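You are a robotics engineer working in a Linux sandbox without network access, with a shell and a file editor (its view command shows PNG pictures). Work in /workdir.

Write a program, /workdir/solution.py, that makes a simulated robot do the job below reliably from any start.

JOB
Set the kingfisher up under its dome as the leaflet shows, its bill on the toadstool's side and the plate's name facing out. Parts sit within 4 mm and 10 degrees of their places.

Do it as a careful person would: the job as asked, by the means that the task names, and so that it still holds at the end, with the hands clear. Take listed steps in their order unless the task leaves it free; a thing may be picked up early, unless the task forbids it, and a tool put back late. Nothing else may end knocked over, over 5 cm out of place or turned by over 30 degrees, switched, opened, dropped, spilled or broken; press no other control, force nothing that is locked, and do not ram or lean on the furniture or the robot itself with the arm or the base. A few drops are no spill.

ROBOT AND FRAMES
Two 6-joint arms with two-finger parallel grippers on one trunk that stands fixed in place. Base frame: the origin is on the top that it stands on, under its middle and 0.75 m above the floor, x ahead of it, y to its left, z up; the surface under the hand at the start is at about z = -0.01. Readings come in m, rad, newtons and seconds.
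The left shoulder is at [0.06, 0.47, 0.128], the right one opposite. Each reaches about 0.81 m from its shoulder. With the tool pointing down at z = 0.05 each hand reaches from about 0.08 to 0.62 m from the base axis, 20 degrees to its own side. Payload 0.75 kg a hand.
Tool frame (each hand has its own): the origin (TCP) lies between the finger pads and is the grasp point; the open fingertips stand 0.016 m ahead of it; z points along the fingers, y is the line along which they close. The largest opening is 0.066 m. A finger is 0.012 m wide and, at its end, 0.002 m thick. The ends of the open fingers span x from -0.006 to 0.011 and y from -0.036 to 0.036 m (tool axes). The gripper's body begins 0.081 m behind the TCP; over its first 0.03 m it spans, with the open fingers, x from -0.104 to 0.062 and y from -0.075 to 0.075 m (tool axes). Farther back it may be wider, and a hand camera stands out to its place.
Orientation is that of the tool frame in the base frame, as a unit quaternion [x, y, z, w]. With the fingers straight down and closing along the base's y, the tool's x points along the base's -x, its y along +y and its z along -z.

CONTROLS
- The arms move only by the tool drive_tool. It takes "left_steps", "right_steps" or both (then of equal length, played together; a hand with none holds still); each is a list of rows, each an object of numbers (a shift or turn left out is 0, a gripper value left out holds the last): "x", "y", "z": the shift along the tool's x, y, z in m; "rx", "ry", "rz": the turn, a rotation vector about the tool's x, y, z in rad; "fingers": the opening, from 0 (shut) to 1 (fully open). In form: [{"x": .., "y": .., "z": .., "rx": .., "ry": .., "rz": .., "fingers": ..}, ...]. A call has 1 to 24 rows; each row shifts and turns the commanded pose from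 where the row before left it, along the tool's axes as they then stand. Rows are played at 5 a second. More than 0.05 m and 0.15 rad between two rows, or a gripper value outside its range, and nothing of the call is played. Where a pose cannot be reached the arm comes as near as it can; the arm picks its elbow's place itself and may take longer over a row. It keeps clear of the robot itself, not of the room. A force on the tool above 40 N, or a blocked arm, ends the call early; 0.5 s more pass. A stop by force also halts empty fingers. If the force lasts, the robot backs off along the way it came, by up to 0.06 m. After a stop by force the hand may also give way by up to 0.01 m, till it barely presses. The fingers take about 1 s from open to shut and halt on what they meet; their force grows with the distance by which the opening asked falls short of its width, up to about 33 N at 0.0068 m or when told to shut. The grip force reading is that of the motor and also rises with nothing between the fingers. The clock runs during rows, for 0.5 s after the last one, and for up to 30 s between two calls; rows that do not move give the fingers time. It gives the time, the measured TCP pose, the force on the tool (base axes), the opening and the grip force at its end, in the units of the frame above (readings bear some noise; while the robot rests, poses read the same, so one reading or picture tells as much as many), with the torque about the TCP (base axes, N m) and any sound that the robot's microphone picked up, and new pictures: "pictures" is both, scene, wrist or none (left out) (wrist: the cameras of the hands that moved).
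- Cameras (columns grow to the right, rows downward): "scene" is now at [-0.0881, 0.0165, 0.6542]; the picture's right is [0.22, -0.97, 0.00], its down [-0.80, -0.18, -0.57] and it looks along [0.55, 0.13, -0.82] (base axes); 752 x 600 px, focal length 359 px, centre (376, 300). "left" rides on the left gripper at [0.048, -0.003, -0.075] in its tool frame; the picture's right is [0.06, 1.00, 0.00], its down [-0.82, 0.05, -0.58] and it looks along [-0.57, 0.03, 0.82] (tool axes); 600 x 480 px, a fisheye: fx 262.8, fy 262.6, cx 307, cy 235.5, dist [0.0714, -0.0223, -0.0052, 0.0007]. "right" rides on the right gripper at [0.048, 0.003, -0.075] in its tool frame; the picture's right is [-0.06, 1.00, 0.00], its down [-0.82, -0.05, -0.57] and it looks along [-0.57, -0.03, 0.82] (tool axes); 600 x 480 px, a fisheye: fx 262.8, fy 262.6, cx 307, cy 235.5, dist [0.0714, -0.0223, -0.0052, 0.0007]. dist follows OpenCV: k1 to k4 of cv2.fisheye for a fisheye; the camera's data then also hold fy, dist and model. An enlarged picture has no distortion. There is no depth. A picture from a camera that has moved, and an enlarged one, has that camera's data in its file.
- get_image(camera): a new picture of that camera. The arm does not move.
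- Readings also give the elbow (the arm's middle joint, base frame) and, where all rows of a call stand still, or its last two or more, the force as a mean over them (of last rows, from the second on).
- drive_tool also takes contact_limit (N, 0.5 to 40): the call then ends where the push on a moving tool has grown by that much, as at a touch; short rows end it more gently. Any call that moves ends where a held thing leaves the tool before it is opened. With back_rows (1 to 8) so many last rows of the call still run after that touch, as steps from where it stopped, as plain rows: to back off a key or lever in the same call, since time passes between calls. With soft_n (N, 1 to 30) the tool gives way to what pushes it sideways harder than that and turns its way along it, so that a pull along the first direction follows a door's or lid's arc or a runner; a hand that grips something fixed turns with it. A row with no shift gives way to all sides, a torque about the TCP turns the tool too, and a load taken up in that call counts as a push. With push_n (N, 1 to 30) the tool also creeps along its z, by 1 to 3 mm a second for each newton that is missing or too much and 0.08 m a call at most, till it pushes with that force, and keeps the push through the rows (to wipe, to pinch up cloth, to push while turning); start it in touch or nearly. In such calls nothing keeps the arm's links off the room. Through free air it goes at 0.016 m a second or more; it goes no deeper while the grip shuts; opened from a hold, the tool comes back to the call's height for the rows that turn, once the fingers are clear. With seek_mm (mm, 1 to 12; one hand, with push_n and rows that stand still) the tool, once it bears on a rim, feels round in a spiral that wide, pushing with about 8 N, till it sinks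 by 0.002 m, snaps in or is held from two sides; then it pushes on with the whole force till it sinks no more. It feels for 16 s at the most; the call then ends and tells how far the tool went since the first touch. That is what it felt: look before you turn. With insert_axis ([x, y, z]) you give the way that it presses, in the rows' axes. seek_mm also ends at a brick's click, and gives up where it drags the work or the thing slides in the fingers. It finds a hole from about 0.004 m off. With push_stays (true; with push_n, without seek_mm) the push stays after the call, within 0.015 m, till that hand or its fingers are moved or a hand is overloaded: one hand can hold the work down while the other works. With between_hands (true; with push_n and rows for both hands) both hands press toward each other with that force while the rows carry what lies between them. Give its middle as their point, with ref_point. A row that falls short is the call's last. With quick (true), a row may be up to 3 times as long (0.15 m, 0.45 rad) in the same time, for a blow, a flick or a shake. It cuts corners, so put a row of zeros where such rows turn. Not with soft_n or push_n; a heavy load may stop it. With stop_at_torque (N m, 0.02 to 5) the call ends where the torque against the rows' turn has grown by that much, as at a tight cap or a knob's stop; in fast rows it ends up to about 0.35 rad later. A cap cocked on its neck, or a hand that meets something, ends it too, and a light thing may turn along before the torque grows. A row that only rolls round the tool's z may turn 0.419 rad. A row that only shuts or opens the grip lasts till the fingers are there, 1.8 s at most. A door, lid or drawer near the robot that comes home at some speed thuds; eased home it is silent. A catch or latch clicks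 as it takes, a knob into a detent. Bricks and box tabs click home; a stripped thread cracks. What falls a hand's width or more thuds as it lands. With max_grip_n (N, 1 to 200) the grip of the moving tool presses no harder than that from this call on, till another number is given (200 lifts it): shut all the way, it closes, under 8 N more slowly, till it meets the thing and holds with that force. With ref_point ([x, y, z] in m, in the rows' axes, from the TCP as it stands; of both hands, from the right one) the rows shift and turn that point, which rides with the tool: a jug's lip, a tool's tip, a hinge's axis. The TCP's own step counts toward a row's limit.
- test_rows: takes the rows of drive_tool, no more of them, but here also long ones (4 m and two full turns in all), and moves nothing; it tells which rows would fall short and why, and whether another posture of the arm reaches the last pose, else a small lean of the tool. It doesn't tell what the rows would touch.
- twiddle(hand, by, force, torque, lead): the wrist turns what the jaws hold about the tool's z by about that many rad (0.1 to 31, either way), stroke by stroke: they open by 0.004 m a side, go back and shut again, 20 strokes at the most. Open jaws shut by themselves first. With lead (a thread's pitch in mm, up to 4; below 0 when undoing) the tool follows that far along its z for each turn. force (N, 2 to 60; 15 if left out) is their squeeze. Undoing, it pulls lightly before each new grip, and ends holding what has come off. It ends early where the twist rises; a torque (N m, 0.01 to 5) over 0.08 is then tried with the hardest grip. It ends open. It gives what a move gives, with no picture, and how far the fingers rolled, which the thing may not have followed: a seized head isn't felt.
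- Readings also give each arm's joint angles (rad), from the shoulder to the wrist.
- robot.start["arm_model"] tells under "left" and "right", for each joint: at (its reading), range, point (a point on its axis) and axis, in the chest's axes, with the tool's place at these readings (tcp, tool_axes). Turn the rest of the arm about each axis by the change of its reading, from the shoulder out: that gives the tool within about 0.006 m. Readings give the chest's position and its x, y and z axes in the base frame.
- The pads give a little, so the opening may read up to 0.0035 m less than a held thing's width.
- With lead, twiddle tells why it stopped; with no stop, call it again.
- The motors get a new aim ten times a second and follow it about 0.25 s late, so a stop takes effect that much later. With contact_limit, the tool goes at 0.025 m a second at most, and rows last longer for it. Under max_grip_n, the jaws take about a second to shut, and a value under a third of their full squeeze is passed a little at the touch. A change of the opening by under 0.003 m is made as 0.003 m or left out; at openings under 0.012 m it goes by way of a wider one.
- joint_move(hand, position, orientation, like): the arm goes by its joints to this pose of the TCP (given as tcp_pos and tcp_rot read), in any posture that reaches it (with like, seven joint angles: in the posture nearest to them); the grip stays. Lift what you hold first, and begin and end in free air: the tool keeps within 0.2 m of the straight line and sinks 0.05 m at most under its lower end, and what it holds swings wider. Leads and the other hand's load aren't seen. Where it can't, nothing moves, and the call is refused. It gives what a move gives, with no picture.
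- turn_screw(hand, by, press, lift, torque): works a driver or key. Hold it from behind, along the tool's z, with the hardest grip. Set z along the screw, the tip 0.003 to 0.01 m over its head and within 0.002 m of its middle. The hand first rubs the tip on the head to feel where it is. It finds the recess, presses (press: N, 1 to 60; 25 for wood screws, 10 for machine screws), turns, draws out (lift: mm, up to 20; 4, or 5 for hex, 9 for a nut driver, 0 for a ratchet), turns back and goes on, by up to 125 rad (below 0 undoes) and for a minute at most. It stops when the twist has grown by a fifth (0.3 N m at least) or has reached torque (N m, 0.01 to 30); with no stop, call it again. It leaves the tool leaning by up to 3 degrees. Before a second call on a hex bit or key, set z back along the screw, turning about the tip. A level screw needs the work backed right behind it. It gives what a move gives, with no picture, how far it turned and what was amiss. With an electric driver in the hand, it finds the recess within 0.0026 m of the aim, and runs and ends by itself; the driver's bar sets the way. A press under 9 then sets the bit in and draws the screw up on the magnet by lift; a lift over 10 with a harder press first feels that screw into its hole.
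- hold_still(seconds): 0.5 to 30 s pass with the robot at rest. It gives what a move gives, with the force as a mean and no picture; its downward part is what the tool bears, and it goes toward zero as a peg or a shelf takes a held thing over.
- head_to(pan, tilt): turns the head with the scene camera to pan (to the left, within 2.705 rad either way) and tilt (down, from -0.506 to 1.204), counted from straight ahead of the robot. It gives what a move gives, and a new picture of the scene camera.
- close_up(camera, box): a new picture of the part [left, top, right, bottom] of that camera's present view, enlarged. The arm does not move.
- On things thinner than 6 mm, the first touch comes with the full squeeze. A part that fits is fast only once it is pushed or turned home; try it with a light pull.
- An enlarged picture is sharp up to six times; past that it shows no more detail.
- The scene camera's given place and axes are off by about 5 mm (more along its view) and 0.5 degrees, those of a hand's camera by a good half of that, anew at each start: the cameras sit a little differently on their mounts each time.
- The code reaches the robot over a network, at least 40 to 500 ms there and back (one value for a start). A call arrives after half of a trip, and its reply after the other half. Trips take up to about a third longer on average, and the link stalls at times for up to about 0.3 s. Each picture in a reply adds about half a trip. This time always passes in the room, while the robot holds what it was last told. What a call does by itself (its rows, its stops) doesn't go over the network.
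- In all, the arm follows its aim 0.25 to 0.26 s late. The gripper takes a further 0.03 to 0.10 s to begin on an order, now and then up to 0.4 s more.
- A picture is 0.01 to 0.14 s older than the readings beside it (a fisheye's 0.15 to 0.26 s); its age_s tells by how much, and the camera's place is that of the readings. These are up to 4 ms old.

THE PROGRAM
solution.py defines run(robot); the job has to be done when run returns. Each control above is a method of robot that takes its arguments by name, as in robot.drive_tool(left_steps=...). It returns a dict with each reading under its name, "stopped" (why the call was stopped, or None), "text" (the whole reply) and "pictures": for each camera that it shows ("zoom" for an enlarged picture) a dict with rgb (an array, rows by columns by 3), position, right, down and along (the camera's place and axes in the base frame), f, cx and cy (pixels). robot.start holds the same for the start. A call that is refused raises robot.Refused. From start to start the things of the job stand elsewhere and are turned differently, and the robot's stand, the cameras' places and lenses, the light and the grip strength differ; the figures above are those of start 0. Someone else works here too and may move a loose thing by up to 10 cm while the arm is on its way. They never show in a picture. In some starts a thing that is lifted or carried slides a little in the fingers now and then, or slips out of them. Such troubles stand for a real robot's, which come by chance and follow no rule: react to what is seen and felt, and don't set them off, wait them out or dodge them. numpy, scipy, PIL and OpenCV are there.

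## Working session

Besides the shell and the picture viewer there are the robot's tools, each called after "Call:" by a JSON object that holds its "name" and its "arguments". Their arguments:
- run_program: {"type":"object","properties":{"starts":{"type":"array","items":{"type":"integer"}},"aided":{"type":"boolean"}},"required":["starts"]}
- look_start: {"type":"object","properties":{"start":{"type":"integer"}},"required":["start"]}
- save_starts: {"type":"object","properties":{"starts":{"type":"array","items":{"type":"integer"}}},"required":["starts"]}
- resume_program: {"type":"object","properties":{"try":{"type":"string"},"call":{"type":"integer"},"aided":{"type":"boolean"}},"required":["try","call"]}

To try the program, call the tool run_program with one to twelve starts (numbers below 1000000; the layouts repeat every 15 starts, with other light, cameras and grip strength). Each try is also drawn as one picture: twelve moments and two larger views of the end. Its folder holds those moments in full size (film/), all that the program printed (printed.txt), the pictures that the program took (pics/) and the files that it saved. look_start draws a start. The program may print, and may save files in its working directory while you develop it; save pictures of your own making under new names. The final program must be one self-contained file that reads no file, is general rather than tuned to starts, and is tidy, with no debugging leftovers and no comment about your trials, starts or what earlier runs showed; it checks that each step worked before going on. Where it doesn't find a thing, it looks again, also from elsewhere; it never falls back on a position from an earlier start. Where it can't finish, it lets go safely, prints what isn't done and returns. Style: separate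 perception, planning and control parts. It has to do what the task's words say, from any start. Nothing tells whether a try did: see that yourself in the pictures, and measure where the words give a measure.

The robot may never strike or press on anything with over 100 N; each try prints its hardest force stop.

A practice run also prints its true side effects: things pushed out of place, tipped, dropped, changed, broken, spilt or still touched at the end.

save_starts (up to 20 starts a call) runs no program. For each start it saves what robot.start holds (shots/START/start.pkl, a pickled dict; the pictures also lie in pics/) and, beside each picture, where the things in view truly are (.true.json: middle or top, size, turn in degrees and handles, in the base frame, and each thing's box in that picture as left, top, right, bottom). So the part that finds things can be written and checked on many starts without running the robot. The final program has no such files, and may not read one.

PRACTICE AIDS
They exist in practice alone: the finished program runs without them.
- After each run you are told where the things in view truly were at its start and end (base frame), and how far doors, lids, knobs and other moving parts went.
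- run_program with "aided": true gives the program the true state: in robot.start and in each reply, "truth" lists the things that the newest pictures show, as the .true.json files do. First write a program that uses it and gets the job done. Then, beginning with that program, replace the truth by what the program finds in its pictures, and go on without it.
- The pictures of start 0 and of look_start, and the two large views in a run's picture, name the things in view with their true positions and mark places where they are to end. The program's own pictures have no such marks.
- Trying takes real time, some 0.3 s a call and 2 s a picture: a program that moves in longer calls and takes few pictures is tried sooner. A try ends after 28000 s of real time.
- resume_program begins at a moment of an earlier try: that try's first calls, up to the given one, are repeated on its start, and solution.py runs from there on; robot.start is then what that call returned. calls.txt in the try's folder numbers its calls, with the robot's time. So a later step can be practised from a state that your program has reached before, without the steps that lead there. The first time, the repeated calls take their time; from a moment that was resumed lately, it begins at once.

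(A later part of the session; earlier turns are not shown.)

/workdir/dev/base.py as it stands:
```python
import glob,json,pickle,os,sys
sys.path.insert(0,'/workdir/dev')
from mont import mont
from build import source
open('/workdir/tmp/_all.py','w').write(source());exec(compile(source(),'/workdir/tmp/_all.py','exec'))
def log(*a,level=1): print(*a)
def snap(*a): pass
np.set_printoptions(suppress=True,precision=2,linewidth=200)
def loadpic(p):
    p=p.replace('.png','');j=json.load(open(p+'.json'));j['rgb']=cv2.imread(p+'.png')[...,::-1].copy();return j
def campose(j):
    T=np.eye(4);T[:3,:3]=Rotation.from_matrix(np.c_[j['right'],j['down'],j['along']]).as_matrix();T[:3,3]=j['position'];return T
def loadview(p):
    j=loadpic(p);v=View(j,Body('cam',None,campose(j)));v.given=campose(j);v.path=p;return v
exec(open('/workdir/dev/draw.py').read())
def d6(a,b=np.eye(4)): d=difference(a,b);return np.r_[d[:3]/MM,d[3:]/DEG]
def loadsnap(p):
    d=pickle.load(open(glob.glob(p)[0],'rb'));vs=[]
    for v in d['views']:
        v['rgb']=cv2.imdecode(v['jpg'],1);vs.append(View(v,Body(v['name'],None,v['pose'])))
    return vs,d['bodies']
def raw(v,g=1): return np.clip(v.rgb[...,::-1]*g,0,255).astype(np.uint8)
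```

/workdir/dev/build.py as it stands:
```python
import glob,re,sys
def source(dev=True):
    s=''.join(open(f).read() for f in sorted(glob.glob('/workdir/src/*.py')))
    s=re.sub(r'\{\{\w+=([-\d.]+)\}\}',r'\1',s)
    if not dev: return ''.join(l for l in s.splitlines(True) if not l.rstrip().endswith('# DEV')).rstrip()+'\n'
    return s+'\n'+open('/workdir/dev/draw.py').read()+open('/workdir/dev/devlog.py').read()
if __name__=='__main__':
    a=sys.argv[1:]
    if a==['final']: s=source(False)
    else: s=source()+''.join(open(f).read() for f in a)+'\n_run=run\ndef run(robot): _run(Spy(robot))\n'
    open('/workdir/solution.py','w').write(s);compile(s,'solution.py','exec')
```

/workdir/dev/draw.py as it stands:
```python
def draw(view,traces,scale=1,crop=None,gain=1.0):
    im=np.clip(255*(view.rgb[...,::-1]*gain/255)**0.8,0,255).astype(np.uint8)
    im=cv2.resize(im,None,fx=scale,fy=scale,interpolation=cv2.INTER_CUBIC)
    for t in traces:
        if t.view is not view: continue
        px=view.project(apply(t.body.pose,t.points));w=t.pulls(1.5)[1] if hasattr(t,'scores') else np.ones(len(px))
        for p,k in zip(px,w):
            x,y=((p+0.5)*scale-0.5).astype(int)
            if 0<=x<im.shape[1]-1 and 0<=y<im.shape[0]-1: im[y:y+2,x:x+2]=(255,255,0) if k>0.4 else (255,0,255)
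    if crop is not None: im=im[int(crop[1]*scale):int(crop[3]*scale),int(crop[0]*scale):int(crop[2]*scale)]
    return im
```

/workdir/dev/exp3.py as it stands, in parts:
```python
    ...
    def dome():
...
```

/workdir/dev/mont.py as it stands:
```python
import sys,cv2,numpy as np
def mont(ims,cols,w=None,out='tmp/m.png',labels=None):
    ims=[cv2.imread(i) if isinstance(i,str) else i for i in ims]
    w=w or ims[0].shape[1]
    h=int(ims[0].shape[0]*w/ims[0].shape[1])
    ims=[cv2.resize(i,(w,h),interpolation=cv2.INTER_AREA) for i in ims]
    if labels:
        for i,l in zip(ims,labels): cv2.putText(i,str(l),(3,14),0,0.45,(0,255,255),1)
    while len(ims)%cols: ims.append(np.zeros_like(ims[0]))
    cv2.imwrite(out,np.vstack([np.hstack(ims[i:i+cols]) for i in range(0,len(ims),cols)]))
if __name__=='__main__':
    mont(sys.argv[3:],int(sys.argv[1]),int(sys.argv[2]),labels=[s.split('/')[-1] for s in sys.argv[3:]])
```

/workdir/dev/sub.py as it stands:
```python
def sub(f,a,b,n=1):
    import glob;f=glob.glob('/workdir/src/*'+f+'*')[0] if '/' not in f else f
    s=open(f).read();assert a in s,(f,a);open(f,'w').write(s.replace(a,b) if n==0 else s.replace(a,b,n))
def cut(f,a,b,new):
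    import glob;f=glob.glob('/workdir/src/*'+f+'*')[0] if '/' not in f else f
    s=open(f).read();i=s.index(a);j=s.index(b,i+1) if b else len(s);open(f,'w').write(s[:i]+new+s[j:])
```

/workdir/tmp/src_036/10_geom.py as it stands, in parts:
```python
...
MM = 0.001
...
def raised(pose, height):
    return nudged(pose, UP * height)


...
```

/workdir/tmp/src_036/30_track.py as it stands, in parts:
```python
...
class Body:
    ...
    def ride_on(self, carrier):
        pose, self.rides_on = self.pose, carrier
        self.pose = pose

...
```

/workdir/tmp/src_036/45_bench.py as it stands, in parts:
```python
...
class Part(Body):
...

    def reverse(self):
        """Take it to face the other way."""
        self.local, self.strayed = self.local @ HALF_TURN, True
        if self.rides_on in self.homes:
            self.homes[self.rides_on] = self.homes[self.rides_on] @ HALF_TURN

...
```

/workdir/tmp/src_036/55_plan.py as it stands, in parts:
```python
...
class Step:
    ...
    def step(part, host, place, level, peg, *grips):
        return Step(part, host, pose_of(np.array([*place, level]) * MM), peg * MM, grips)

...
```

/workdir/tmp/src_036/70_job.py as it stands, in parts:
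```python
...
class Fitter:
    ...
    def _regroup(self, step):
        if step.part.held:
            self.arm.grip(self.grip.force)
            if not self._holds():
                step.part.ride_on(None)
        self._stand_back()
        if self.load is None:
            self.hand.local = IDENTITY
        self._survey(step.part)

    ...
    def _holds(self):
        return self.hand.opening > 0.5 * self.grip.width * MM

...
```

Call:
{"name": "run_program", "arguments": {"starts": [76,77,78,80,81,82,83,84,85,86,87,88]}}

```text
start 76: the program ran to its end; ended at 423 s after 256 calls; force stops 0; side effects: none; picture: runs/036_start76/film.png
truly, at the start (base frame, m): stump middle [0.248, 0.455, 0.025], turned -90.0 degrees; bulrush middle [0.367, 0.389, 0.059], turned -94.0 degrees; bulrush middle [0.363, 0.329, 0.059], turned -94.0 degrees; toadstool middle [0.36, 0.269, 0.026], turned -94.0 degrees; wired kingfisher middle [0.248, 0.395, 0.044], turned -90.0 degrees; kingfisher plate middle [0.248, 0.305, 0.021], turned -90.0 degrees; knobbed dome middle [0.272, -0.092, 0.087], turned -129.0 degrees; mossy plinth middle [0.333, 0.118, 0.007], turned -92.0 degrees; groundwork block middle [0.363, 0.329, 0.004], turned -94.0 degrees; bird block middle [0.248, 0.38, 0.004], turned -90.0 degrees; kingfisher leaflet middle [0.617, 0.22, 0.125], turned -111.0 degrees
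truly, at the end (base frame, m): stump middle [0.333, 0.112, 0.031], turned -92.0 degrees; bulrush middle [0.368, 0.09, 0.065], turned -122.0 degrees; bulrush middle [0.37, 0.138, 0.065], turned -123.0 degrees; toadstool middle [0.296, 0.14, 0.032], turned -107.0 degrees; wired kingfisher middle [0.333, 0.128, 0.082], turned -92.0 degrees; kingfisher plate middle [0.255, 0.121, 0.02], turned -92.0 degrees; knobbed dome middle [0.283, -0.037, 0.087], turned -132.0 degrees; mossy plinth middle [0.333, 0.118, 0.007], turned -92.0 degrees
Stopped: there is no clear way
The hand could not be drawn clear: there is no clear way
Not mounted: dome

start 77: the program ran to its end; ended at 560 s after 331 calls; force stops 0; side effects: none; picture: runs/036_start77/film.png
truly, at the start (base frame, m): stump middle [0.216, 0.459, 0.025], turned -110.0 degrees; bulrush middle [0.382, 0.413, 0.06], turned -91.0 degrees; bulrush middle [0.381, 0.353, 0.06], turned -91.0 degrees; toadstool middle [0.38, 0.293, 0.026], turned -91.0 degrees; wired kingfisher middle [0.196, 0.404, 0.045], turned -110.0 degrees; kingfisher plate middle [0.164, 0.319, 0.021], turned -110.0 degrees; knobbed dome middle [0.259, -0.097, 0.087], turned -64.0 degrees; bird block middle [0.19, 0.389, 0.005], turned -110.0 degrees; groundwork block middle [0.381, 0.353, 0.005], turned -91.0 degrees; mossy plinth middle [0.302, 0.146, 0.008], turned -90.0 degrees; kingfisher leaflet middle [0.539, 0.218, 0.125], turned -89.0 degrees
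truly, at the end (base frame, m): stump middle [0.302, 0.14, 0.031], turned -91.0 degrees; bulrush middle [0.338, 0.119, 0.066], turned -136.0 degrees; bulrush middle [0.339, 0.167, 0.066], turned -121.0 degrees; toadstool middle [0.265, 0.166, 0.032], turned -121.0 degrees; wired kingfisher middle [0.302, 0.155, 0.083], turned -91.0 degrees; kingfisher plate middle [0.224, 0.147, 0.02], turned -90.0 degrees; knobbed dome middle [0.304, 0.146, 0.11], turned -30.0 degrees; groundwork block middle [0.381, 0.354, 0.005], turned -90.0 degrees; bird block middle [0.214, 0.377, 0.005], turned -110.0 degrees
The kingfisher stands under its dome.

start 78: the program ran to its end; ended at 644 s after 347 calls; force stops 0; side effects: none; picture: runs/036_start78/film.png
truly, at the start (base frame, m): stump middle [0.24, 0.448, 0.024], turned -94.0 degrees; bulrush middle [0.377, 0.404, 0.058], turned -94.0 degrees; bulrush middle [0.373, 0.344, 0.058], turned -94.0 degrees; toadstool middle [0.369, 0.285, 0.025], turned -94.0 degrees; wired kingfisher middle [0.236, 0.389, 0.043], turned -94.0 degrees; kingfisher plate middle [0.229, 0.298, 0.02], turned -94.0 degrees; knobbed dome middle [0.268, -0.046, 0.086], turned -85.0 degrees; groundwork block middle [0.373, 0.344, 0.003], turned -94.0 degrees; bird block middle [0.234, 0.373, 0.003], turned -94.0 degrees; mossy plinth middle [0.335, 0.143, 0.006], turned -92.0 degrees; kingfisher leaflet middle [0.569, 0.126, 0.124], turned -84.0 degrees
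truly, at the end (base frame, m): stump middle [0.335, 0.137, 0.03], turned -92.0 degrees; bulrush middle [0.37, 0.116, 0.064], turned -121.0 degrees; bulrush middle [0.372, 0.164, 0.064], turned -121.0 degrees; toadstool middle [0.298, 0.164, 0.031], turned -106.0 degrees; wired kingfisher middle [0.335, 0.153, 0.081], turned -92.0 degrees; kingfisher plate middle [0.257, 0.146, 0.019], turned -92.0 degrees; knobbed dome middle [0.334, 0.143, 0.109], turned -76.0 degrees; bird block middle [0.234, 0.38, 0.003], turned -94.0 degrees; groundwork block middle [0.373, 0.344, 0.003], turned -94.0 degrees
The kingfisher stands under its dome.

start 80: the program ran to its end; ended at 439 s after 303 calls; force stops 0; side effects: none; picture: runs/036_start80/film.png
truly, at the start (base frame, m): stump middle [0.28, 0.462, 0.024], turned -100.0 degrees; bulrush middle [0.388, 0.435, 0.058], turned -86.0 degrees; bulrush middle [0.393, 0.375, 0.058], turned -86.0 degrees; toadstool middle [0.397, 0.315, 0.025], turned -86.0 degrees; wired kingfisher middle [0.27, 0.403, 0.043], turned -100.0 degrees; kingfisher plate middle [0.255, 0.314, 0.02], turned -100.0 degrees; knobbed dome middle [0.181, -0.064, 0.086], turned -85.0 degrees; bird block middle [0.268, 0.388, 0.003], turned -100.0 degrees; groundwork block middle [0.393, 0.375, 0.003], turned -86.0 degrees; mossy plinth middle [0.336, 0.118, 0.006], turned -93.0 degrees; kingfisher leaflet middle [0.588, 0.16, 0.124], turned -85.0 degrees
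truly, at the end (base frame, m): stump middle [0.336, 0.112, 0.03], turned -93.0 degrees; bulrush middle [0.371, 0.091, 0.064], turned -125.0 degrees; bulrush middle [0.373, 0.139, 0.064], turned -125.0 degrees; toadstool middle [0.3, 0.14, 0.031], turned -122.0 degrees; wired kingfisher middle [0.337, 0.128, 0.081], turned -93.0 degrees; kingfisher plate middle [0.258, 0.122, 0.019], turned -92.0 degrees; knobbed dome middle [0.336, 0.119, 0.109], turned -73.0 degrees; bird block middle [0.267, 0.388, 0.003], turned -100.0 degrees; groundwork block middle [0.391, 0.375, 0.003], turned -86.0 degrees
The kingfisher stands under its dome.

start 81: the program ran to its end; ended at 634 s after 438 calls; force stops 0; side effects: none; picture: runs/036_start81/film.png
truly, at the start (base frame, m): stump middle [0.195, 0.449, 0.027], turned -87.0 degrees; bulrush middle [0.361, 0.374, 0.062], turned -55.0 degrees; bulrush middle [0.396, 0.324, 0.062], turned -55.0 degrees; toadstool middle [0.43, 0.275, 0.028], turned -55.0 degrees; wired kingfisher middle [0.198, 0.39, 0.047], turned -87.0 degrees; kingfisher plate middle [0.202, 0.299, 0.023], turned -87.0 degrees; knobbed dome middle [0.212, -0.064, 0.089], turned -93.0 degrees; groundwork block middle [0.396, 0.324, 0.007], turned -55.0 degrees; bird block middle [0.199, 0.374, 0.007], turned -87.0 degrees; mossy plinth middle [0.318, 0.11, 0.01], turned -92.0 degrees; kingfisher leaflet middle [0.642, 0.103, 0.127], turned -91.0 degrees
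truly, at the end (base frame, m): stump middle [0.318, 0.104, 0.033], turned -92.0 degrees; bulrush middle [0.353, 0.083, 0.068], turned -92.0 degrees; bulrush middle [0.354, 0.131, 0.068], turned -77.0 degrees; toadstool middle [0.281, 0.131, 0.034], turned -103.0 degrees; wired kingfisher middle [0.319, 0.12, 0.085], turned -92.0 degrees; kingfisher plate middle [0.24, 0.113, 0.022], turned -92.0 degrees; knobbed dome middle [0.316, 0.111, 0.112], turned -46.0 degrees; bird block middle [0.222, 0.361, 0.007], turned -87.0 degrees; groundwork block middle [0.396, 0.326, 0.007], turned -56.0 degrees
The kingfisher stands under its dome.

start 82: the program ran to its end; ended at 469 s after 275 calls; force stops 0; side effects: none; picture: runs/036_start82/film.png
truly, at the start (base frame, m): stump middle [0.112, 0.331, 0.027], turned -82.0 degrees; bulrush middle [0.234, 0.348, 0.061], turned -48.0 degrees; bulrush middle [0.274, 0.303, 0.061], turned -48.0 degrees; toadstool middle [0.314, 0.259, 0.028], turned -48.0 degrees; wired kingfisher middle [0.121, 0.272, 0.046], turned -82.0 degrees; kingfisher plate middle [0.133, 0.182, 0.023], turned -82.0 degrees; knobbed dome middle [0.242, -0.138, 0.089], turned -106.0 degrees; groundwork block middle [0.274, 0.303, 0.006], turned -48.0 degrees; bird block middle [0.123, 0.256, 0.006], turned -82.0 degrees; mossy plinth middle [0.318, 0.067, 0.009], turned -87.0 degrees
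truly, at the end (base frame, m): stump middle [0.318, 0.061, 0.033], turned -87.0 degrees; bulrush middle [0.356, 0.043, 0.067], turned -72.0 degrees; bulrush middle [0.352, 0.091, 0.067], turned -73.0 degrees; toadstool middle [0.279, 0.085, 0.034], turned -73.0 degrees; wired kingfisher middle [0.317, 0.076, 0.084], turned -87.0 degrees; kingfisher plate middle [0.24, 0.063, 0.022], turned -87.0 degrees; knobbed dome middle [0.319, 0.066, 0.112], turned -89.0 degrees; groundwork block middle [0.275, 0.302, 0.006], turned -48.0 degrees
The kingfisher stands under its dome.

start 83: the program ran to its end; ended at 469 s after 331 calls; force stops 0; side effects: none; picture: runs/036_start83/film.png
truly, at the start (base frame, m): stump middle [0.17, 0.377, 0.025], turned -134.0 degrees; bulrush middle [0.458, 0.217, 0.06], turned -153.0 degrees; bulrush middle [0.404, 0.19, 0.06], turned -153.0 degrees; toadstool middle [0.351, 0.163, 0.026], turned -153.0 degrees; wired kingfisher middle [0.13, 0.334, 0.044], turned -134.0 degrees; kingfisher plate middle [0.067, 0.269, 0.021], turned -134.0 degrees; knobbed dome middle [0.101, -0.131, 0.087], turned -142.0 degrees; bird block middle [0.119, 0.323, 0.005], turned -134.0 degrees; groundwork block middle [0.404, 0.19, 0.005], turned -153.0 degrees; kingfisher leaflet middle [0.477, -0.065, 0.125], turned -130.0 degrees; mossy plinth middle [0.173, 0.091, 0.008], turned -129.0 degrees
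truly, at the end (base frame, m): stump middle [0.17, 0.086, 0.031], turned -129.0 degrees; bulrush middle [0.185, 0.048, 0.066], turned 173.0 degrees; bulrush middle [0.215, 0.085, 0.066], turned -171.0 degrees; toadstool middle [0.156, 0.13, 0.032], turned 171.0 degrees; wired kingfisher middle [0.18, 0.098, 0.082], turned -129.0 degrees; kingfisher plate middle [0.112, 0.139, 0.02], turned -129.0 degrees; knobbed dome middle [0.173, 0.089, 0.11], turned -133.0 degrees; kingfisher leaflet middle [0.477, -0.065, 0.125], turned -130.0 degrees; bird block middle [0.132, 0.299, 0.005], turned -133.0 degrees
The kingfisher stands under its dome.

start 84: the program ran to its end; ended at 457 s after 338 calls; force stops 0; side effects: none; picture: runs/036_start84/film.png
truly, at the start (base frame, m): stump middle [0.22, 0.447, 0.03], turned -97.0 degrees; bulrush middle [0.387, 0.37, 0.065], turned -130.0 degrees; bulrush middle [0.348, 0.324, 0.065], turned -130.0 degrees; toadstool middle [0.309, 0.278, 0.031], turned -130.0 degrees; wired kingfisher middle [0.213, 0.388, 0.05], turned -97.0 degrees; kingfisher plate middle [0.203, 0.298, 0.026], turned -97.0 degrees; knobbed dome middle [0.262, -0.104, 0.092], turned -126.0 degrees; groundwork block middle [0.348, 0.324, 0.01], turned -130.0 degrees; bird block middle [0.212, 0.373, 0.01], turned -97.0 degrees; mossy plinth middle [0.334, 0.132, 0.013], turned -92.0 degrees; kingfisher leaflet middle [0.578, 0.14, 0.13], turned -93.0 degrees
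truly, at the end (base frame, m): stump middle [0.333, 0.126, 0.036], turned -92.0 degrees; bulrush middle [0.369, 0.104, 0.071], turned -168.0 degrees; bulrush middle [0.371, 0.153, 0.071], turned -150.0 degrees; toadstool middle [0.297, 0.154, 0.037], turned -138.0 degrees; wired kingfisher middle [0.334, 0.142, 0.088], turned -92.0 degrees; kingfisher plate middle [0.256, 0.135, 0.025], turned -92.0 degrees; knobbed dome middle [0.332, 0.133, 0.115], turned -113.0 degrees; bird block middle [0.211, 0.371, 0.01], turned -96.0 degrees; groundwork block middle [0.347, 0.325, 0.01], turned -130.0 degrees
The kingfisher stands under its dome.

start 85: the program ran to its end; ended at 474 s after 268 calls; force stops 0; side effects: none; picture: runs/036_start85/film.png
truly, at the start (base frame, m): stump middle [0.189, 0.361, 0.031], turned -90.0 degrees; bulrush middle [0.375, 0.385, 0.065], turned -124.0 degrees; bulrush middle [0.341, 0.336, 0.065], turned -124.0 degrees; toadstool middle [0.307, 0.286, 0.032], turned -124.0 degrees; wired kingfisher middle [0.189, 0.302, 0.05], turned -90.0 degrees; kingfisher plate middle [0.188, 0.211, 0.027], turned -90.0 degrees; knobbed dome middle [0.285, -0.086, 0.093], turned -78.0 degrees; groundwork block middle [0.341, 0.336, 0.01], turned -124.0 degrees; bird block middle [0.189, 0.286, 0.01], turned -90.0 degrees; mossy plinth middle [0.323, 0.117, 0.013], turned -95.0 degrees; kingfisher leaflet middle [0.578, 0.112, 0.131], turned -101.0 degrees
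truly, at the end (base frame, m): stump middle [0.323, 0.111, 0.037], turned -95.0 degrees; bulrush middle [0.356, 0.088, 0.071], turned -154.0 degrees; bulrush middle [0.361, 0.136, 0.071], turned -140.0 degrees; toadstool middle [0.287, 0.14, 0.038], turned -140.0 degrees; wired kingfisher middle [0.324, 0.126, 0.088], turned -95.0 degrees; kingfisher plate middle [0.246, 0.124, 0.026], turned -95.0 degrees; knobbed dome middle [0.325, 0.116, 0.116], turned -80.0 degrees; groundwork block middle [0.341, 0.335, 0.01], turned -124.0 degrees; bird block middle [0.188, 0.286, 0.01], turned -90.0 degrees
The kingfisher stands under its dome.

start 86: the program ran to its end; ended at 502 s after 330 calls; force stops 0; side effects: none; picture: runs/036_start86/film.png
truly, at the start (base frame, m): stump middle [0.206, 0.464, 0.032], turned -82.0 degrees; bulrush middle [0.336, 0.422, 0.067], turned -87.0 degrees; bulrush middle [0.339, 0.363, 0.067], turned -87.0 degrees; toadstool middle [0.342, 0.303, 0.033], turned -87.0 degrees; wired kingfisher middle [0.213, 0.405, 0.052], turned -82.0 degrees; kingfisher plate middle [0.225, 0.315, 0.028], turned -82.0 degrees; knobbed dome middle [0.284, -0.04, 0.094], turned -81.0 degrees; groundwork block middle [0.339, 0.363, 0.012], turned -87.0 degrees; bird block middle [0.215, 0.39, 0.012], turned -82.0 degrees; kingfisher leaflet middle [0.593, 0.25, 0.132], turned -79.0 degrees; mossy plinth middle [0.284, 0.156, 0.015], turned -84.0 degrees
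truly, at the end (base frame, m): stump middle [0.285, 0.15, 0.038], turned -82.0 degrees; bulrush middle [0.323, 0.134, 0.073], turned -128.0 degrees; bulrush middle [0.318, 0.182, 0.073], turned -113.0 degrees; toadstool middle [0.245, 0.173, 0.039], turned -114.0 degrees; wired kingfisher middle [0.282, 0.166, 0.09], turned -82.0 degrees; kingfisher plate middle [0.206, 0.149, 0.027], turned -84.0 degrees; knobbed dome middle [0.285, 0.156, 0.117], turned -56.0 degrees; bird block middle [0.241, 0.396, 0.012], turned -81.0 degrees; groundwork block middle [0.339, 0.36, 0.012], turned -87.0 degrees; kingfisher leaflet middle [0.593, 0.25, 0.132], turned -79.0 degrees
The kingfisher stands under its dome.

start 87: the program ran to its end; ended at 505 s after 347 calls; force stops 0; side effects: none; picture: runs/036_start87/film.png
truly, at the start (base frame, m): stump middle [0.135, 0.273, 0.025], turned -90.0 degrees; bulrush middle [0.306, 0.347, 0.06], turned -81.0 degrees; bulrush middle [0.316, 0.288, 0.06], turned -81.0 degrees; toadstool middle [0.325, 0.228, 0.026], turned -81.0 degrees; wired kingfisher middle [0.135, 0.213, 0.045], turned -90.0 degrees; kingfisher plate middle [0.135, 0.123, 0.021], turned -90.0 degrees; knobbed dome middle [0.251, -0.141, 0.087], turned -75.0 degrees; groundwork block middle [0.316, 0.288, 0.005], turned -81.0 degrees; kingfisher leaflet middle [0.542, 0.185, 0.125], turned -97.0 degrees; bird block middle [0.135, 0.198, 0.005], turned -90.0 degrees; mossy plinth middle [0.302, 0.078, 0.008], turned -85.0 degrees
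truly, at the end (base frame, m): stump middle [0.302, 0.072, 0.031], turned -85.0 degrees; bulrush middle [0.34, 0.055, 0.066], turned -117.0 degrees; bulrush middle [0.336, 0.103, 0.066], turned -101.0 degrees; toadstool middle [0.262, 0.095, 0.032], turned -101.0 degrees; wired kingfisher middle [0.301, 0.087, 0.083], turned -85.0 degrees; kingfisher plate middle [0.224, 0.072, 0.02], turned -85.0 degrees; knobbed dome middle [0.303, 0.078, 0.11], turned -88.0 degrees; groundwork block middle [0.315, 0.287, 0.005], turned -81.0 degrees
The kingfisher stands under its dome.

start 88: the program ran to its end; ended at 436 s after 292 calls; force stops 0; side effects: none; picture: runs/036_start88/film.png
truly, at the start (base frame, m): stump middle [0.139, 0.291, 0.026], turned -103.0 degrees; bulrush middle [0.319, 0.295, 0.061], turned -53.0 degrees; bulrush middle [0.355, 0.247, 0.061], turned -53.0 degrees; toadstool middle [0.392, 0.199, 0.027], turned -53.0 degrees; wired kingfisher middle [0.126, 0.234, 0.045], turned -103.0 degrees; kingfisher plate middle [0.106, 0.145, 0.022], turned -103.0 degrees; knobbed dome middle [0.236, -0.162, 0.088], turned -79.0 degrees; groundwork block middle [0.355, 0.247, 0.006], turned -53.0 degrees; bird block middle [0.122, 0.218, 0.006], turned -103.0 degrees; kingfisher leaflet middle [0.599, 0.127, 0.126], turned -76.0 degrees
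truly, at the end (base frame, m): stump middle [0.316, 0.025, 0.032], turned -88.0 degrees; bulrush middle [0.352, 0.007, 0.067], turned -72.0 degrees; bulrush middle [0.351, 0.055, 0.067], turned -72.0 degrees; toadstool middle [0.277, 0.05, 0.033], turned -73.0 degrees; wired kingfisher middle [0.315, 0.041, 0.083], turned -88.0 degrees; kingfisher plate middle [0.238, 0.029, 0.021], turned -89.0 degrees; knobbed dome middle [0.315, 0.03, 0.111], turned -75.0 degrees; groundwork block middle [0.356, 0.248, 0.006], turned -53.0 degrees
The kingfisher stands under its dome.
```

```bash
cd /workdir && tail -22 runs/036_start76/calls.txt | cut -c1-200; ls runs/036_start76/film; python3 dev/mont.py 2 600 $(ls runs/036_start76/film/* | tail -3) $(ls runs/036_start76/pics/*zoom.png | tail -1)
```

```text
235 383.5 s drive_tool
236 386.2 s drive_tool
237 386.4 s close_up
238 388.4 s drive_tool
239 390.2 s test_rows
240 395.5 s drive_tool
241 397.0 s drive_tool
242 397.2 s close_up
243 400.5 s drive_tool
244 402.4 s drive_tool
245 402.6 s close_up
246 404.3 s drive_tool
247 406.3 s drive_tool
248 407.4 s drive_tool
249 407.6 s close_up
250 410.5 s drive_tool
251 412.6 s drive_tool
252 414.3 s drive_tool
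253 415.8 s drive_tool
254 417.3 s drive_tool
255 421.1 s drive_tool
256 423.2 s drive_tool
00_0s.png
01_18s.png
02_37s.png
03_60s.png
04_85s.png
05_110s.png
06_140s.png
07_177s.png
08_227s.png
09_290s.png
10_360s.png
11_423s.png
```

View /workdir/tmp/m.png

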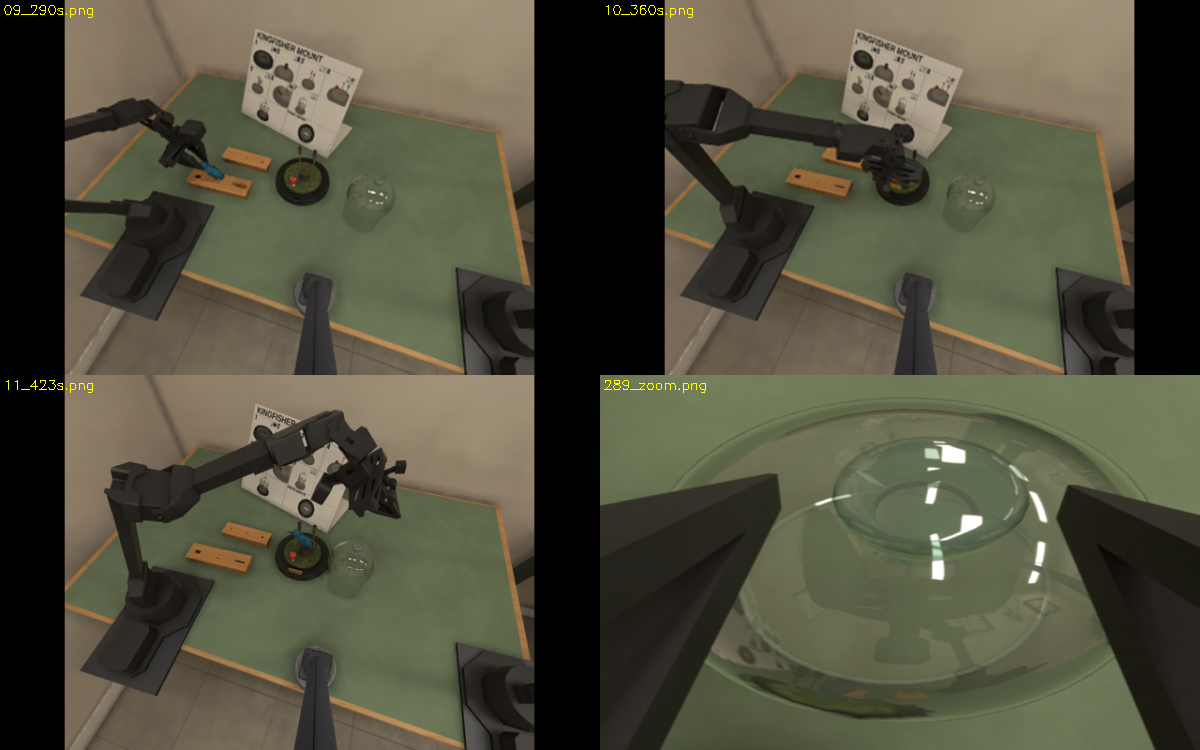

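```bash
cd /workdir && sed -n 52,100p dev/mock.py | cut -c1-240
```

```text
        p.pose=upright(at,s.rng.uniform(0,6.28) if yaw is None else float(yaw)*DEG)@rests[s.rng.integers(len(rests))]
        for k in range(3000):
            if min(gap(Body('',p.shape,raised(p.pose,.002)),o) for o in s.B.things() if o is not p)>(.001 if on else .012): break
            p.local=p.local.copy();p.local[:2,3]=at[:2]+s.rng.normal(0,min(.005+k*.0005,.02 if on else 1),2)
        print('** lies',p.name,d6(p.pose))
    def drive_tool(s,left_steps=None,right_steps=None,**k):
        h=s.B.hands[right_steps is not None];rows=left_steps or right_steps;assert 0<len(rows)<=24
        held=[p for p in s.B.things() if p.rides_on is h]
        for r in rows:
            m=[r.get(a,0) for a in 'x y z rx ry rz'.split()]
            if length(m[:3])>.05 or length(m[3:])>.15: raise s.Refused('row too long')
        for r in rows:
            m=[r.get(a,0) for a in 'x y z rx ry rz'.split()];s.cmd[h]=s.cmd[h]@pose_of(m[:3],m[3:]);mid,half=Arm._friction(h,h.joints);c=h.kinematics.joints(s.cmd[h])-mid
            o=h.opening
            if 'fingers' in r:
                o=r['fingers']*FULL_OPENING
                if o==0:
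                    pad=apply(h.pose,PAD)
                    for p in s.B.blocks+[s.B.dome]+s.B.parts:
                        line=apply(inverse(p.pose)@h.pose,grid([-.002,0,.0025,.005,.007],span(.033,.0002),[0,.005,.009,.0125,.0155]).reshape(-1,3));ins=np.any([x.distance(line)<0 for x in p.shape.solids],0)
                        if ins.any():
                            y=apply(inverse(h.pose)@p.pose,line[ins])[:,1];o=np.ptp(y)-.0007;p.pose=nudged(p.pose,-h.pose[:3,1]*(y.max()+y.min())/2);p.ride_on(h);s.since*=p in held;break
                elif held: s.fall(held.pop())
            s.setq(h,np.clip(h.joints,c-half,c+half),o)
        for p in held:
            s.since+=1
            for e in s.ev:
                if e[0]=='jam' and p.name.startswith(e[1]) and length((p.pose-s.B.plinth.pose)[:3,3])<.08 and p.pose[2,3]<.034: return s.reply('force')
                if e[0] in('drop','slide') and p.name.startswith(e[1]) and int(e[2])==s.since:
                    s.ev.remove(e);print('**',e)
                    if e[0]=='slide': p.pose=raised(p.pose,-float(e[3])*MM);break
                    s.fall(p,*e[3:]);s.setq(h,h.joints,0.);return s.reply('the held thing left the tool')
        return s.reply()
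    def joint_move(s,hand,position,orientation,like):
        h=s.B.hands[hand=='right'];s.cmd[h]=pose_of(position,Rotation.from_quat(orientation).as_rotvec());q=h.kinematics.joints(s.cmd[h]);s.setq(h,q-Arm._friction(h,q)[0],h.opening);return s.reply()
    def test_rows(s,**k): return s.reply()
    def render(s,cam,f,cx,cy,w,h):
        im=np.empty((h,w,3),np.uint8);im[:]=TABLE_RGB;v=View(dict(rgb=im[:2,:2],f=f,cx=cx,cy=cy),cam);eye=cam.pose[:3,3];items=[]
        def poly(pts): return np.clip(v.project(pts)*16,-3e5,3e5).astype(np.int32)
        for b in s.B.things()+s.B.robot_bodies():
            if b is cam.rides_on or (cam.rides_on and b.name in('upper arm','forearm')): continue
            low=b in(s.B.plinth,*s.B.blocks);T=b.pose;stands=b.rides_on is not None and b in s.B.parts and not b.held
            for i,x in enumerate(b.shape.solids+b.shape.holes):
                if stands and x.corners[:,2].max()<.0005: continue
                P=apply(T,x.corners)
                if apply(inverse(cam.pose),P)[:,2].min()<.003: continue
                d=length(P.mean(0)-eye)-.02*isinstance(x,Hole)
                items.append((10-.1*i if low else d,b,x,P))
        for _,b,x,P in sorted(items,key=lambda t:-t[0]):
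```

```bash
cd /workdir && python3 - <<'E'
import sys; sys.path.insert(0,'dev')
from sub import *
sub('dev/mock.py','''        for r in rows:
            m=[r.get(a,0) for a in 'x y z rx ry rz'.split()];s.cmd''','''        if any(e[0]=='drop' and p.name.startswith(e[1]) and int(e[2])==s.since+1 for e in s.ev for p in held): rows=rows[:int(os.environ.get('ROW',24))]
        for r in rows:
            m=[r.get(a,0) for a in 'x y z rx ry rz'.split()];s.cmd''')
E
sed -n 40,51p dev/mock.py | cut -c1-220; python3 dev/build.py; for n in 3 4; do (ROW=13 OMP_NUM_THREADS=1 M=$((n-3)) ONLY=6 timeout 280 python3 dev/mock.py 1 drop:dome:$n 2>&1 | tail -5 | cut -c1-300) & done; wait
```

```text
        r=dict(stopped=stopped,text='',t=0,**k)
        for h in s.B.hands: r.update({h.name+'_joint angles':h.angles,h.name+'_tcp_pos':h.reading.pose[:3,3],h.name+'_opening':h.opening,h.name+'_contact_force':[0,0,0]})
        return r
    def fall(s,p,yaw=None):
        for host,home in list(p.homes.items())+[(t.host,t.seat) for t in s.steps if t.part.name==p.name]:
            if host is None: continue
            off=inverse(host.pose@home)@p.pose
            if length(off[:2,3])<3*MM and off[2,3]<12*MM and lean_of(off)<.2: p.rides_on,p.local=host,home@upright((0,0,0),np.pi*round(yaw_of(off)/np.pi));return
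        p.ride_on(None)
        if p in s.B.blocks or p is s.B.dome: p.pose=upright((*p.pose[:2,3],.014 if p is not s.B.dome else -.01),yaw_of(p.pose));return
        rests=resting_poses(p)
        at=np.r_[p.pose[:2,3],-.01];on=length((at-s.B.plinth.pose[:3,3])[:2])<.05;at[2]+=.03*on
The hand could not be drawn clear: there is no clear way
Not mounted: dome
[1, 1, 1, 1, 1, 1, 0] 31 calls 12 s
== m0_mock
 | 16 dome l12 #0.19 t-45  <30:the held thing left the tool> <31:there is no clear way> <31:there is no clear way> <31:there is no clear way> <31:there is no clear way> <31:there is no clear way> (31:insistin) (31:insistin)
** ['drop', 'dome', '4']
The kingfisher stands under its dome.
[1, 1, 1, 1, 1, 1, 0] 45 calls 18 s
== m1_mock
 | 16 dome l12 #0.19 t-45  <33:the held thing left the tool>+
```

```bash
cd /workdir && python3 - <<'E'
import sys; sys.path.insert(0,'dev')
from sub import *
sub('45_bench','''    def reverse(self):''','''    def drop(self, level):
        """Take it to have fallen straight down, at least to a level."""
        self.ride_on(None)
        self.pose = raised(self.pose, min(level - self.bottom, 0))

    def reverse(self):''')
sub('70_job','''            if not self._holds():
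                step.part.ride_on(None)''','''            if not self._holds():
                step.part.drop(self.bench.level + 50 * MM)''')
E
python3 dev/build.py; sed -n '/^if __name__/,$p' dev/mock.py | cut -c1-200 | head -5; tail -16 dev/mock.py | cut -c1-220
cat > dev/sweep <<'E'
#!/bin/bash
# usage: sweep LANE "ROW ONLY START events" ...
m=$1; shift
for c in "$@"; do set -- $c; r=$1; o=$2; shift 2
  echo "[$c] $(ROW=$r ONLY=$o M=$m OMP_NUM_THREADS=1 timeout 900 python3 dev/mock.py "$@" 2>&1 | grep -v -E '^\*\*|^==' | tail -5 | sed -E 's/\b(the|is) //g; s/ l12 / /g; s/The kingfisher stands under its dome./OK/; s/held thing left tool/SLIP/' | tr '\n' ' ' | cut -c1-${W:-330})"
done
E
chmod +x dev/sweep
```

```text
if __name__=='__main__':
    import shutil;d=f'/workdir/runs/m{os.environ.get("M",0)}_mock';shutil.rmtree(d,ignore_errors=True);os.makedirs(d);os.chdir(d)
    exec(open('/workdir/dev/devlog.py').read(),base.__dict__)
    base.SEEN=.25;m=Mock(int(sys.argv[1]),sys.argv[2:]);t0=time.time();only=os.environ.get('ONLY')
    if only:
        c=s.cams[camera];L=c.lens;u=(grid(np.linspace(box[0],box[2],3),np.linspace(box[1],box[3],3)).reshape(-1,2)-(L['cx'],L['cy']))/L['f']
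        if camera!='scene': u=unit(u)*np.tan(np.minimum(length(u)*.96,1.05))[:,None];u=u[1::2]
        lo,hi=u.min(0),u.max(0);f=min(c.size/(hi-lo));w,h=((hi-lo)*f).astype(int)
        return s.reply(pictures={'zoom':s.render(c,f,*(-lo*f),w,h)})
if __name__=='__main__':
    import shutil;d=f'/workdir/runs/m{os.environ.get("M",0)}_mock';shutil.rmtree(d,ignore_errors=True);os.makedirs(d);os.chdir(d)
    exec(open('/workdir/dev/devlog.py').read(),base.__dict__)
    base.SEEN=.25;m=Mock(int(sys.argv[1]),sys.argv[2:]);t0=time.time();only=os.environ.get('ONLY')
    if only:
        full=base.leaflet_steps;first,last=int(only[0]),int(only[-1])
        def part_of(B):
            S=full(B)
            for t in S[:first]: t.part.stand_on(t.host,t.seat)
            return S[first:last+1]
        part_of(m.B);base.leaflet_steps=part_of
    base.run(base.Spy(m));print([int(t.part.rides_on is t.host) for t in m.steps],m.n,'calls',round(time.time()-t0),'s');sys.stdout.flush();os.system('/workdir/dev/sm '+os.path.basename(d))
```

```bash
cd /workdir && (dev/sweep 0 "13 6 1 drop:dome:3" "9 6 1 drop:dome:3" "4 6 8 drop:dome:3" "11 6 8 drop:dome:3" "24 6 5 drop:dome:1" "24 6 5 drop:dome:2" "12 6 13 drop:dome:2" "3 4 7 drop:bird:1" "4 4 7 drop:bird:2" "24 4 7 drop:bird:2" "24 4 5 drop:bird:4" "24 4 5 drop:bird:7" > tmp/sw0.txt &  dev/sweep 1 "3 1 7 drop:bulrush:1" "6 1 7 drop:bulrush:2" "24 2 3 drop:bulrush:2" "24 2 3 drop:bulrush:4" "24 2 3 drop:bulrush:7" "24 3 9 drop:toad:2" "24 3 9 drop:toad:5" "24 5 10 drop:plate:2" "24 5 10 drop:plate:5" "5 5 12 drop:plate:2" > tmp/sw1.txt; wait); cat tmp/sw0.txt tmp/sw1.txt
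```

```text
Still running in the background as job /tmp/bash_jobs.1000/39081c9db73b (pid 13774).
```

```bash
cd /workdir && cat tmp/sw0.txt tmp/sw1.txt | sed -E 's/, //g; s/ #[0-9.]+//g; s/[0-9]+ calls//' | cut -c1-260
```

```text
[13 6 1 drop:dome:3] OK [1111110]  15 s  | 16 dome t-45  <30:SLIP>+ 
[9 6 1 drop:dome:3] OK [1111110]  15 s  | 16 dome t-45  <30:SLIP>+ 
[4 6 8 drop:dome:3] OK [1111111]  36 s  | 16 dome r12 t-45  <31:SLIP>s | 59 dome t-45 lvv+ 
[11 6 8 drop:dome:3] OK [1111111]  36 s  | 16 dome r12 t-45  <31:SLIP>s | 59 dome t-45 lvv+ 
[24 6 5 drop:dome:1] OK [1111111]  22 s  | 16 dome t-45  <28:SLIP>lvv+ 
[24 6 5 drop:dome:2] OK [1111111]  30 s  | 16 dome t-45  <29:SLIP> | 45 dome t-45 lvv+ 
[12 6 13 drop:dome:2] OK [1111111]  25 s  | 16 dome r12 t-45  <30:SLIP> | 40 dome r12 t-45 lvv+ 
[3 4 7 drop:bird:1] OK [1111100]  22 s  | 16 bird t20  <27:SLIP>lvvv+ 
[4 4 7 drop:bird:2] OK [1111100]  60 s  | 16 bird t20  <30:SLIP> | 45 bird t-44 lvvv+ 
[24 4 7 drop:bird:2] OK [1111100]  120 s  | 16 bird t20  <30:SLIP> | 45 bird t92  (59:lay down)- <66:bird not in its place> | 81 bird t-44 lvvv+ 
[24 4 5 drop:bird:4] Stopped: there no way to take bird Not mounted: bird [1111000]  87 s  | 16 bird t0  <34:SLIP> <48:there no way to take bird> <57:there no way to take bird> <66:there no way to take bird> <75:there no way to take bird> <84:there no way to t
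[24 4 5 drop:bird:7] OK [1101100]  22 s  | 16 bird t0 l <43:SLIP>+ 
[3 1 7 drop:bulrush:1] OK [1100000]  19 s  | 16 bulrus t25  <27:SLIP>lvvv+ 
[6 1 7 drop:bulrush:2] OK [1100000]  163 s  | 16 bulrus t25  <29:SLIP> | 44 bulrus t-96  (58:lay down)- <64:bulrush not in its place> | 79 bulrus t-96  (93:lay down)- <99:bulrush not in its place> | 115 bulrus t-88  (128:lay down)- <134:bulrush not in its plac
[24 2 3 drop:bulrush:2] OK [1110000]  104 s  | 16 bulrus t25  <29:SLIP> | 44 bulrus t-88  (58:lay down)- <67:bulrush not in its place> | 83 bulrus t-40 lvvv+ 
[24 2 3 drop:bulrush:4] OK [1110000]  44 s  | 16 bulrus t25  <33:SLIP> | 48 bulrus t-64 lvvv+ 
[24 2 3 drop:bulrush:7] OK [1110000]  24 s  | 16 bulrus t25 lvv <40:SLIP>lvvv+ 
[24 3 9 drop:toad:2] OK [1111000]  60 s  | 16 toadst t20  <29:SLIP> | 44 toadst t88  (57:lay down)- <62:toadstool not in its place> | 77 toadst t56 lvvv+ 
[24 3 9 drop:toad:5] OK [1111000]  24 s  | 16 toadst t20 l <36:SLIP>lvvv+ 
[24 5 10 drop:plate:2] OK [1111110]  68 s  | 16 plate t10  <29:SLIP> | 44 plate t-48  <52:plate does not lie as it seemed to> | 64 plate t56 lvv+ 
[24 5 10 drop:plate:5] OK [1111110]  71 s  | 16 plate t10 l <36:SLIP>lllllllvv <80:plate not where it was> | 95 plate t48 lvv- <127:plate not in its place> | 138 plate t10 lvv+ 
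[5 5 12 drop:plate:2] Stopped: there no way to take plate Not mounted: plate [1111100]  76 s  | 16 bird_b t-20  | 39 plate t20  <53:SLIP> <70:there no way to take plate> <79:there no way to take plate> <88:there no way to take plate> <97:there no way to take p
```

```bash
cd /workdir && python3 dev/build.py; cp -r src tmp/src_037
```

```text
(no output)
```

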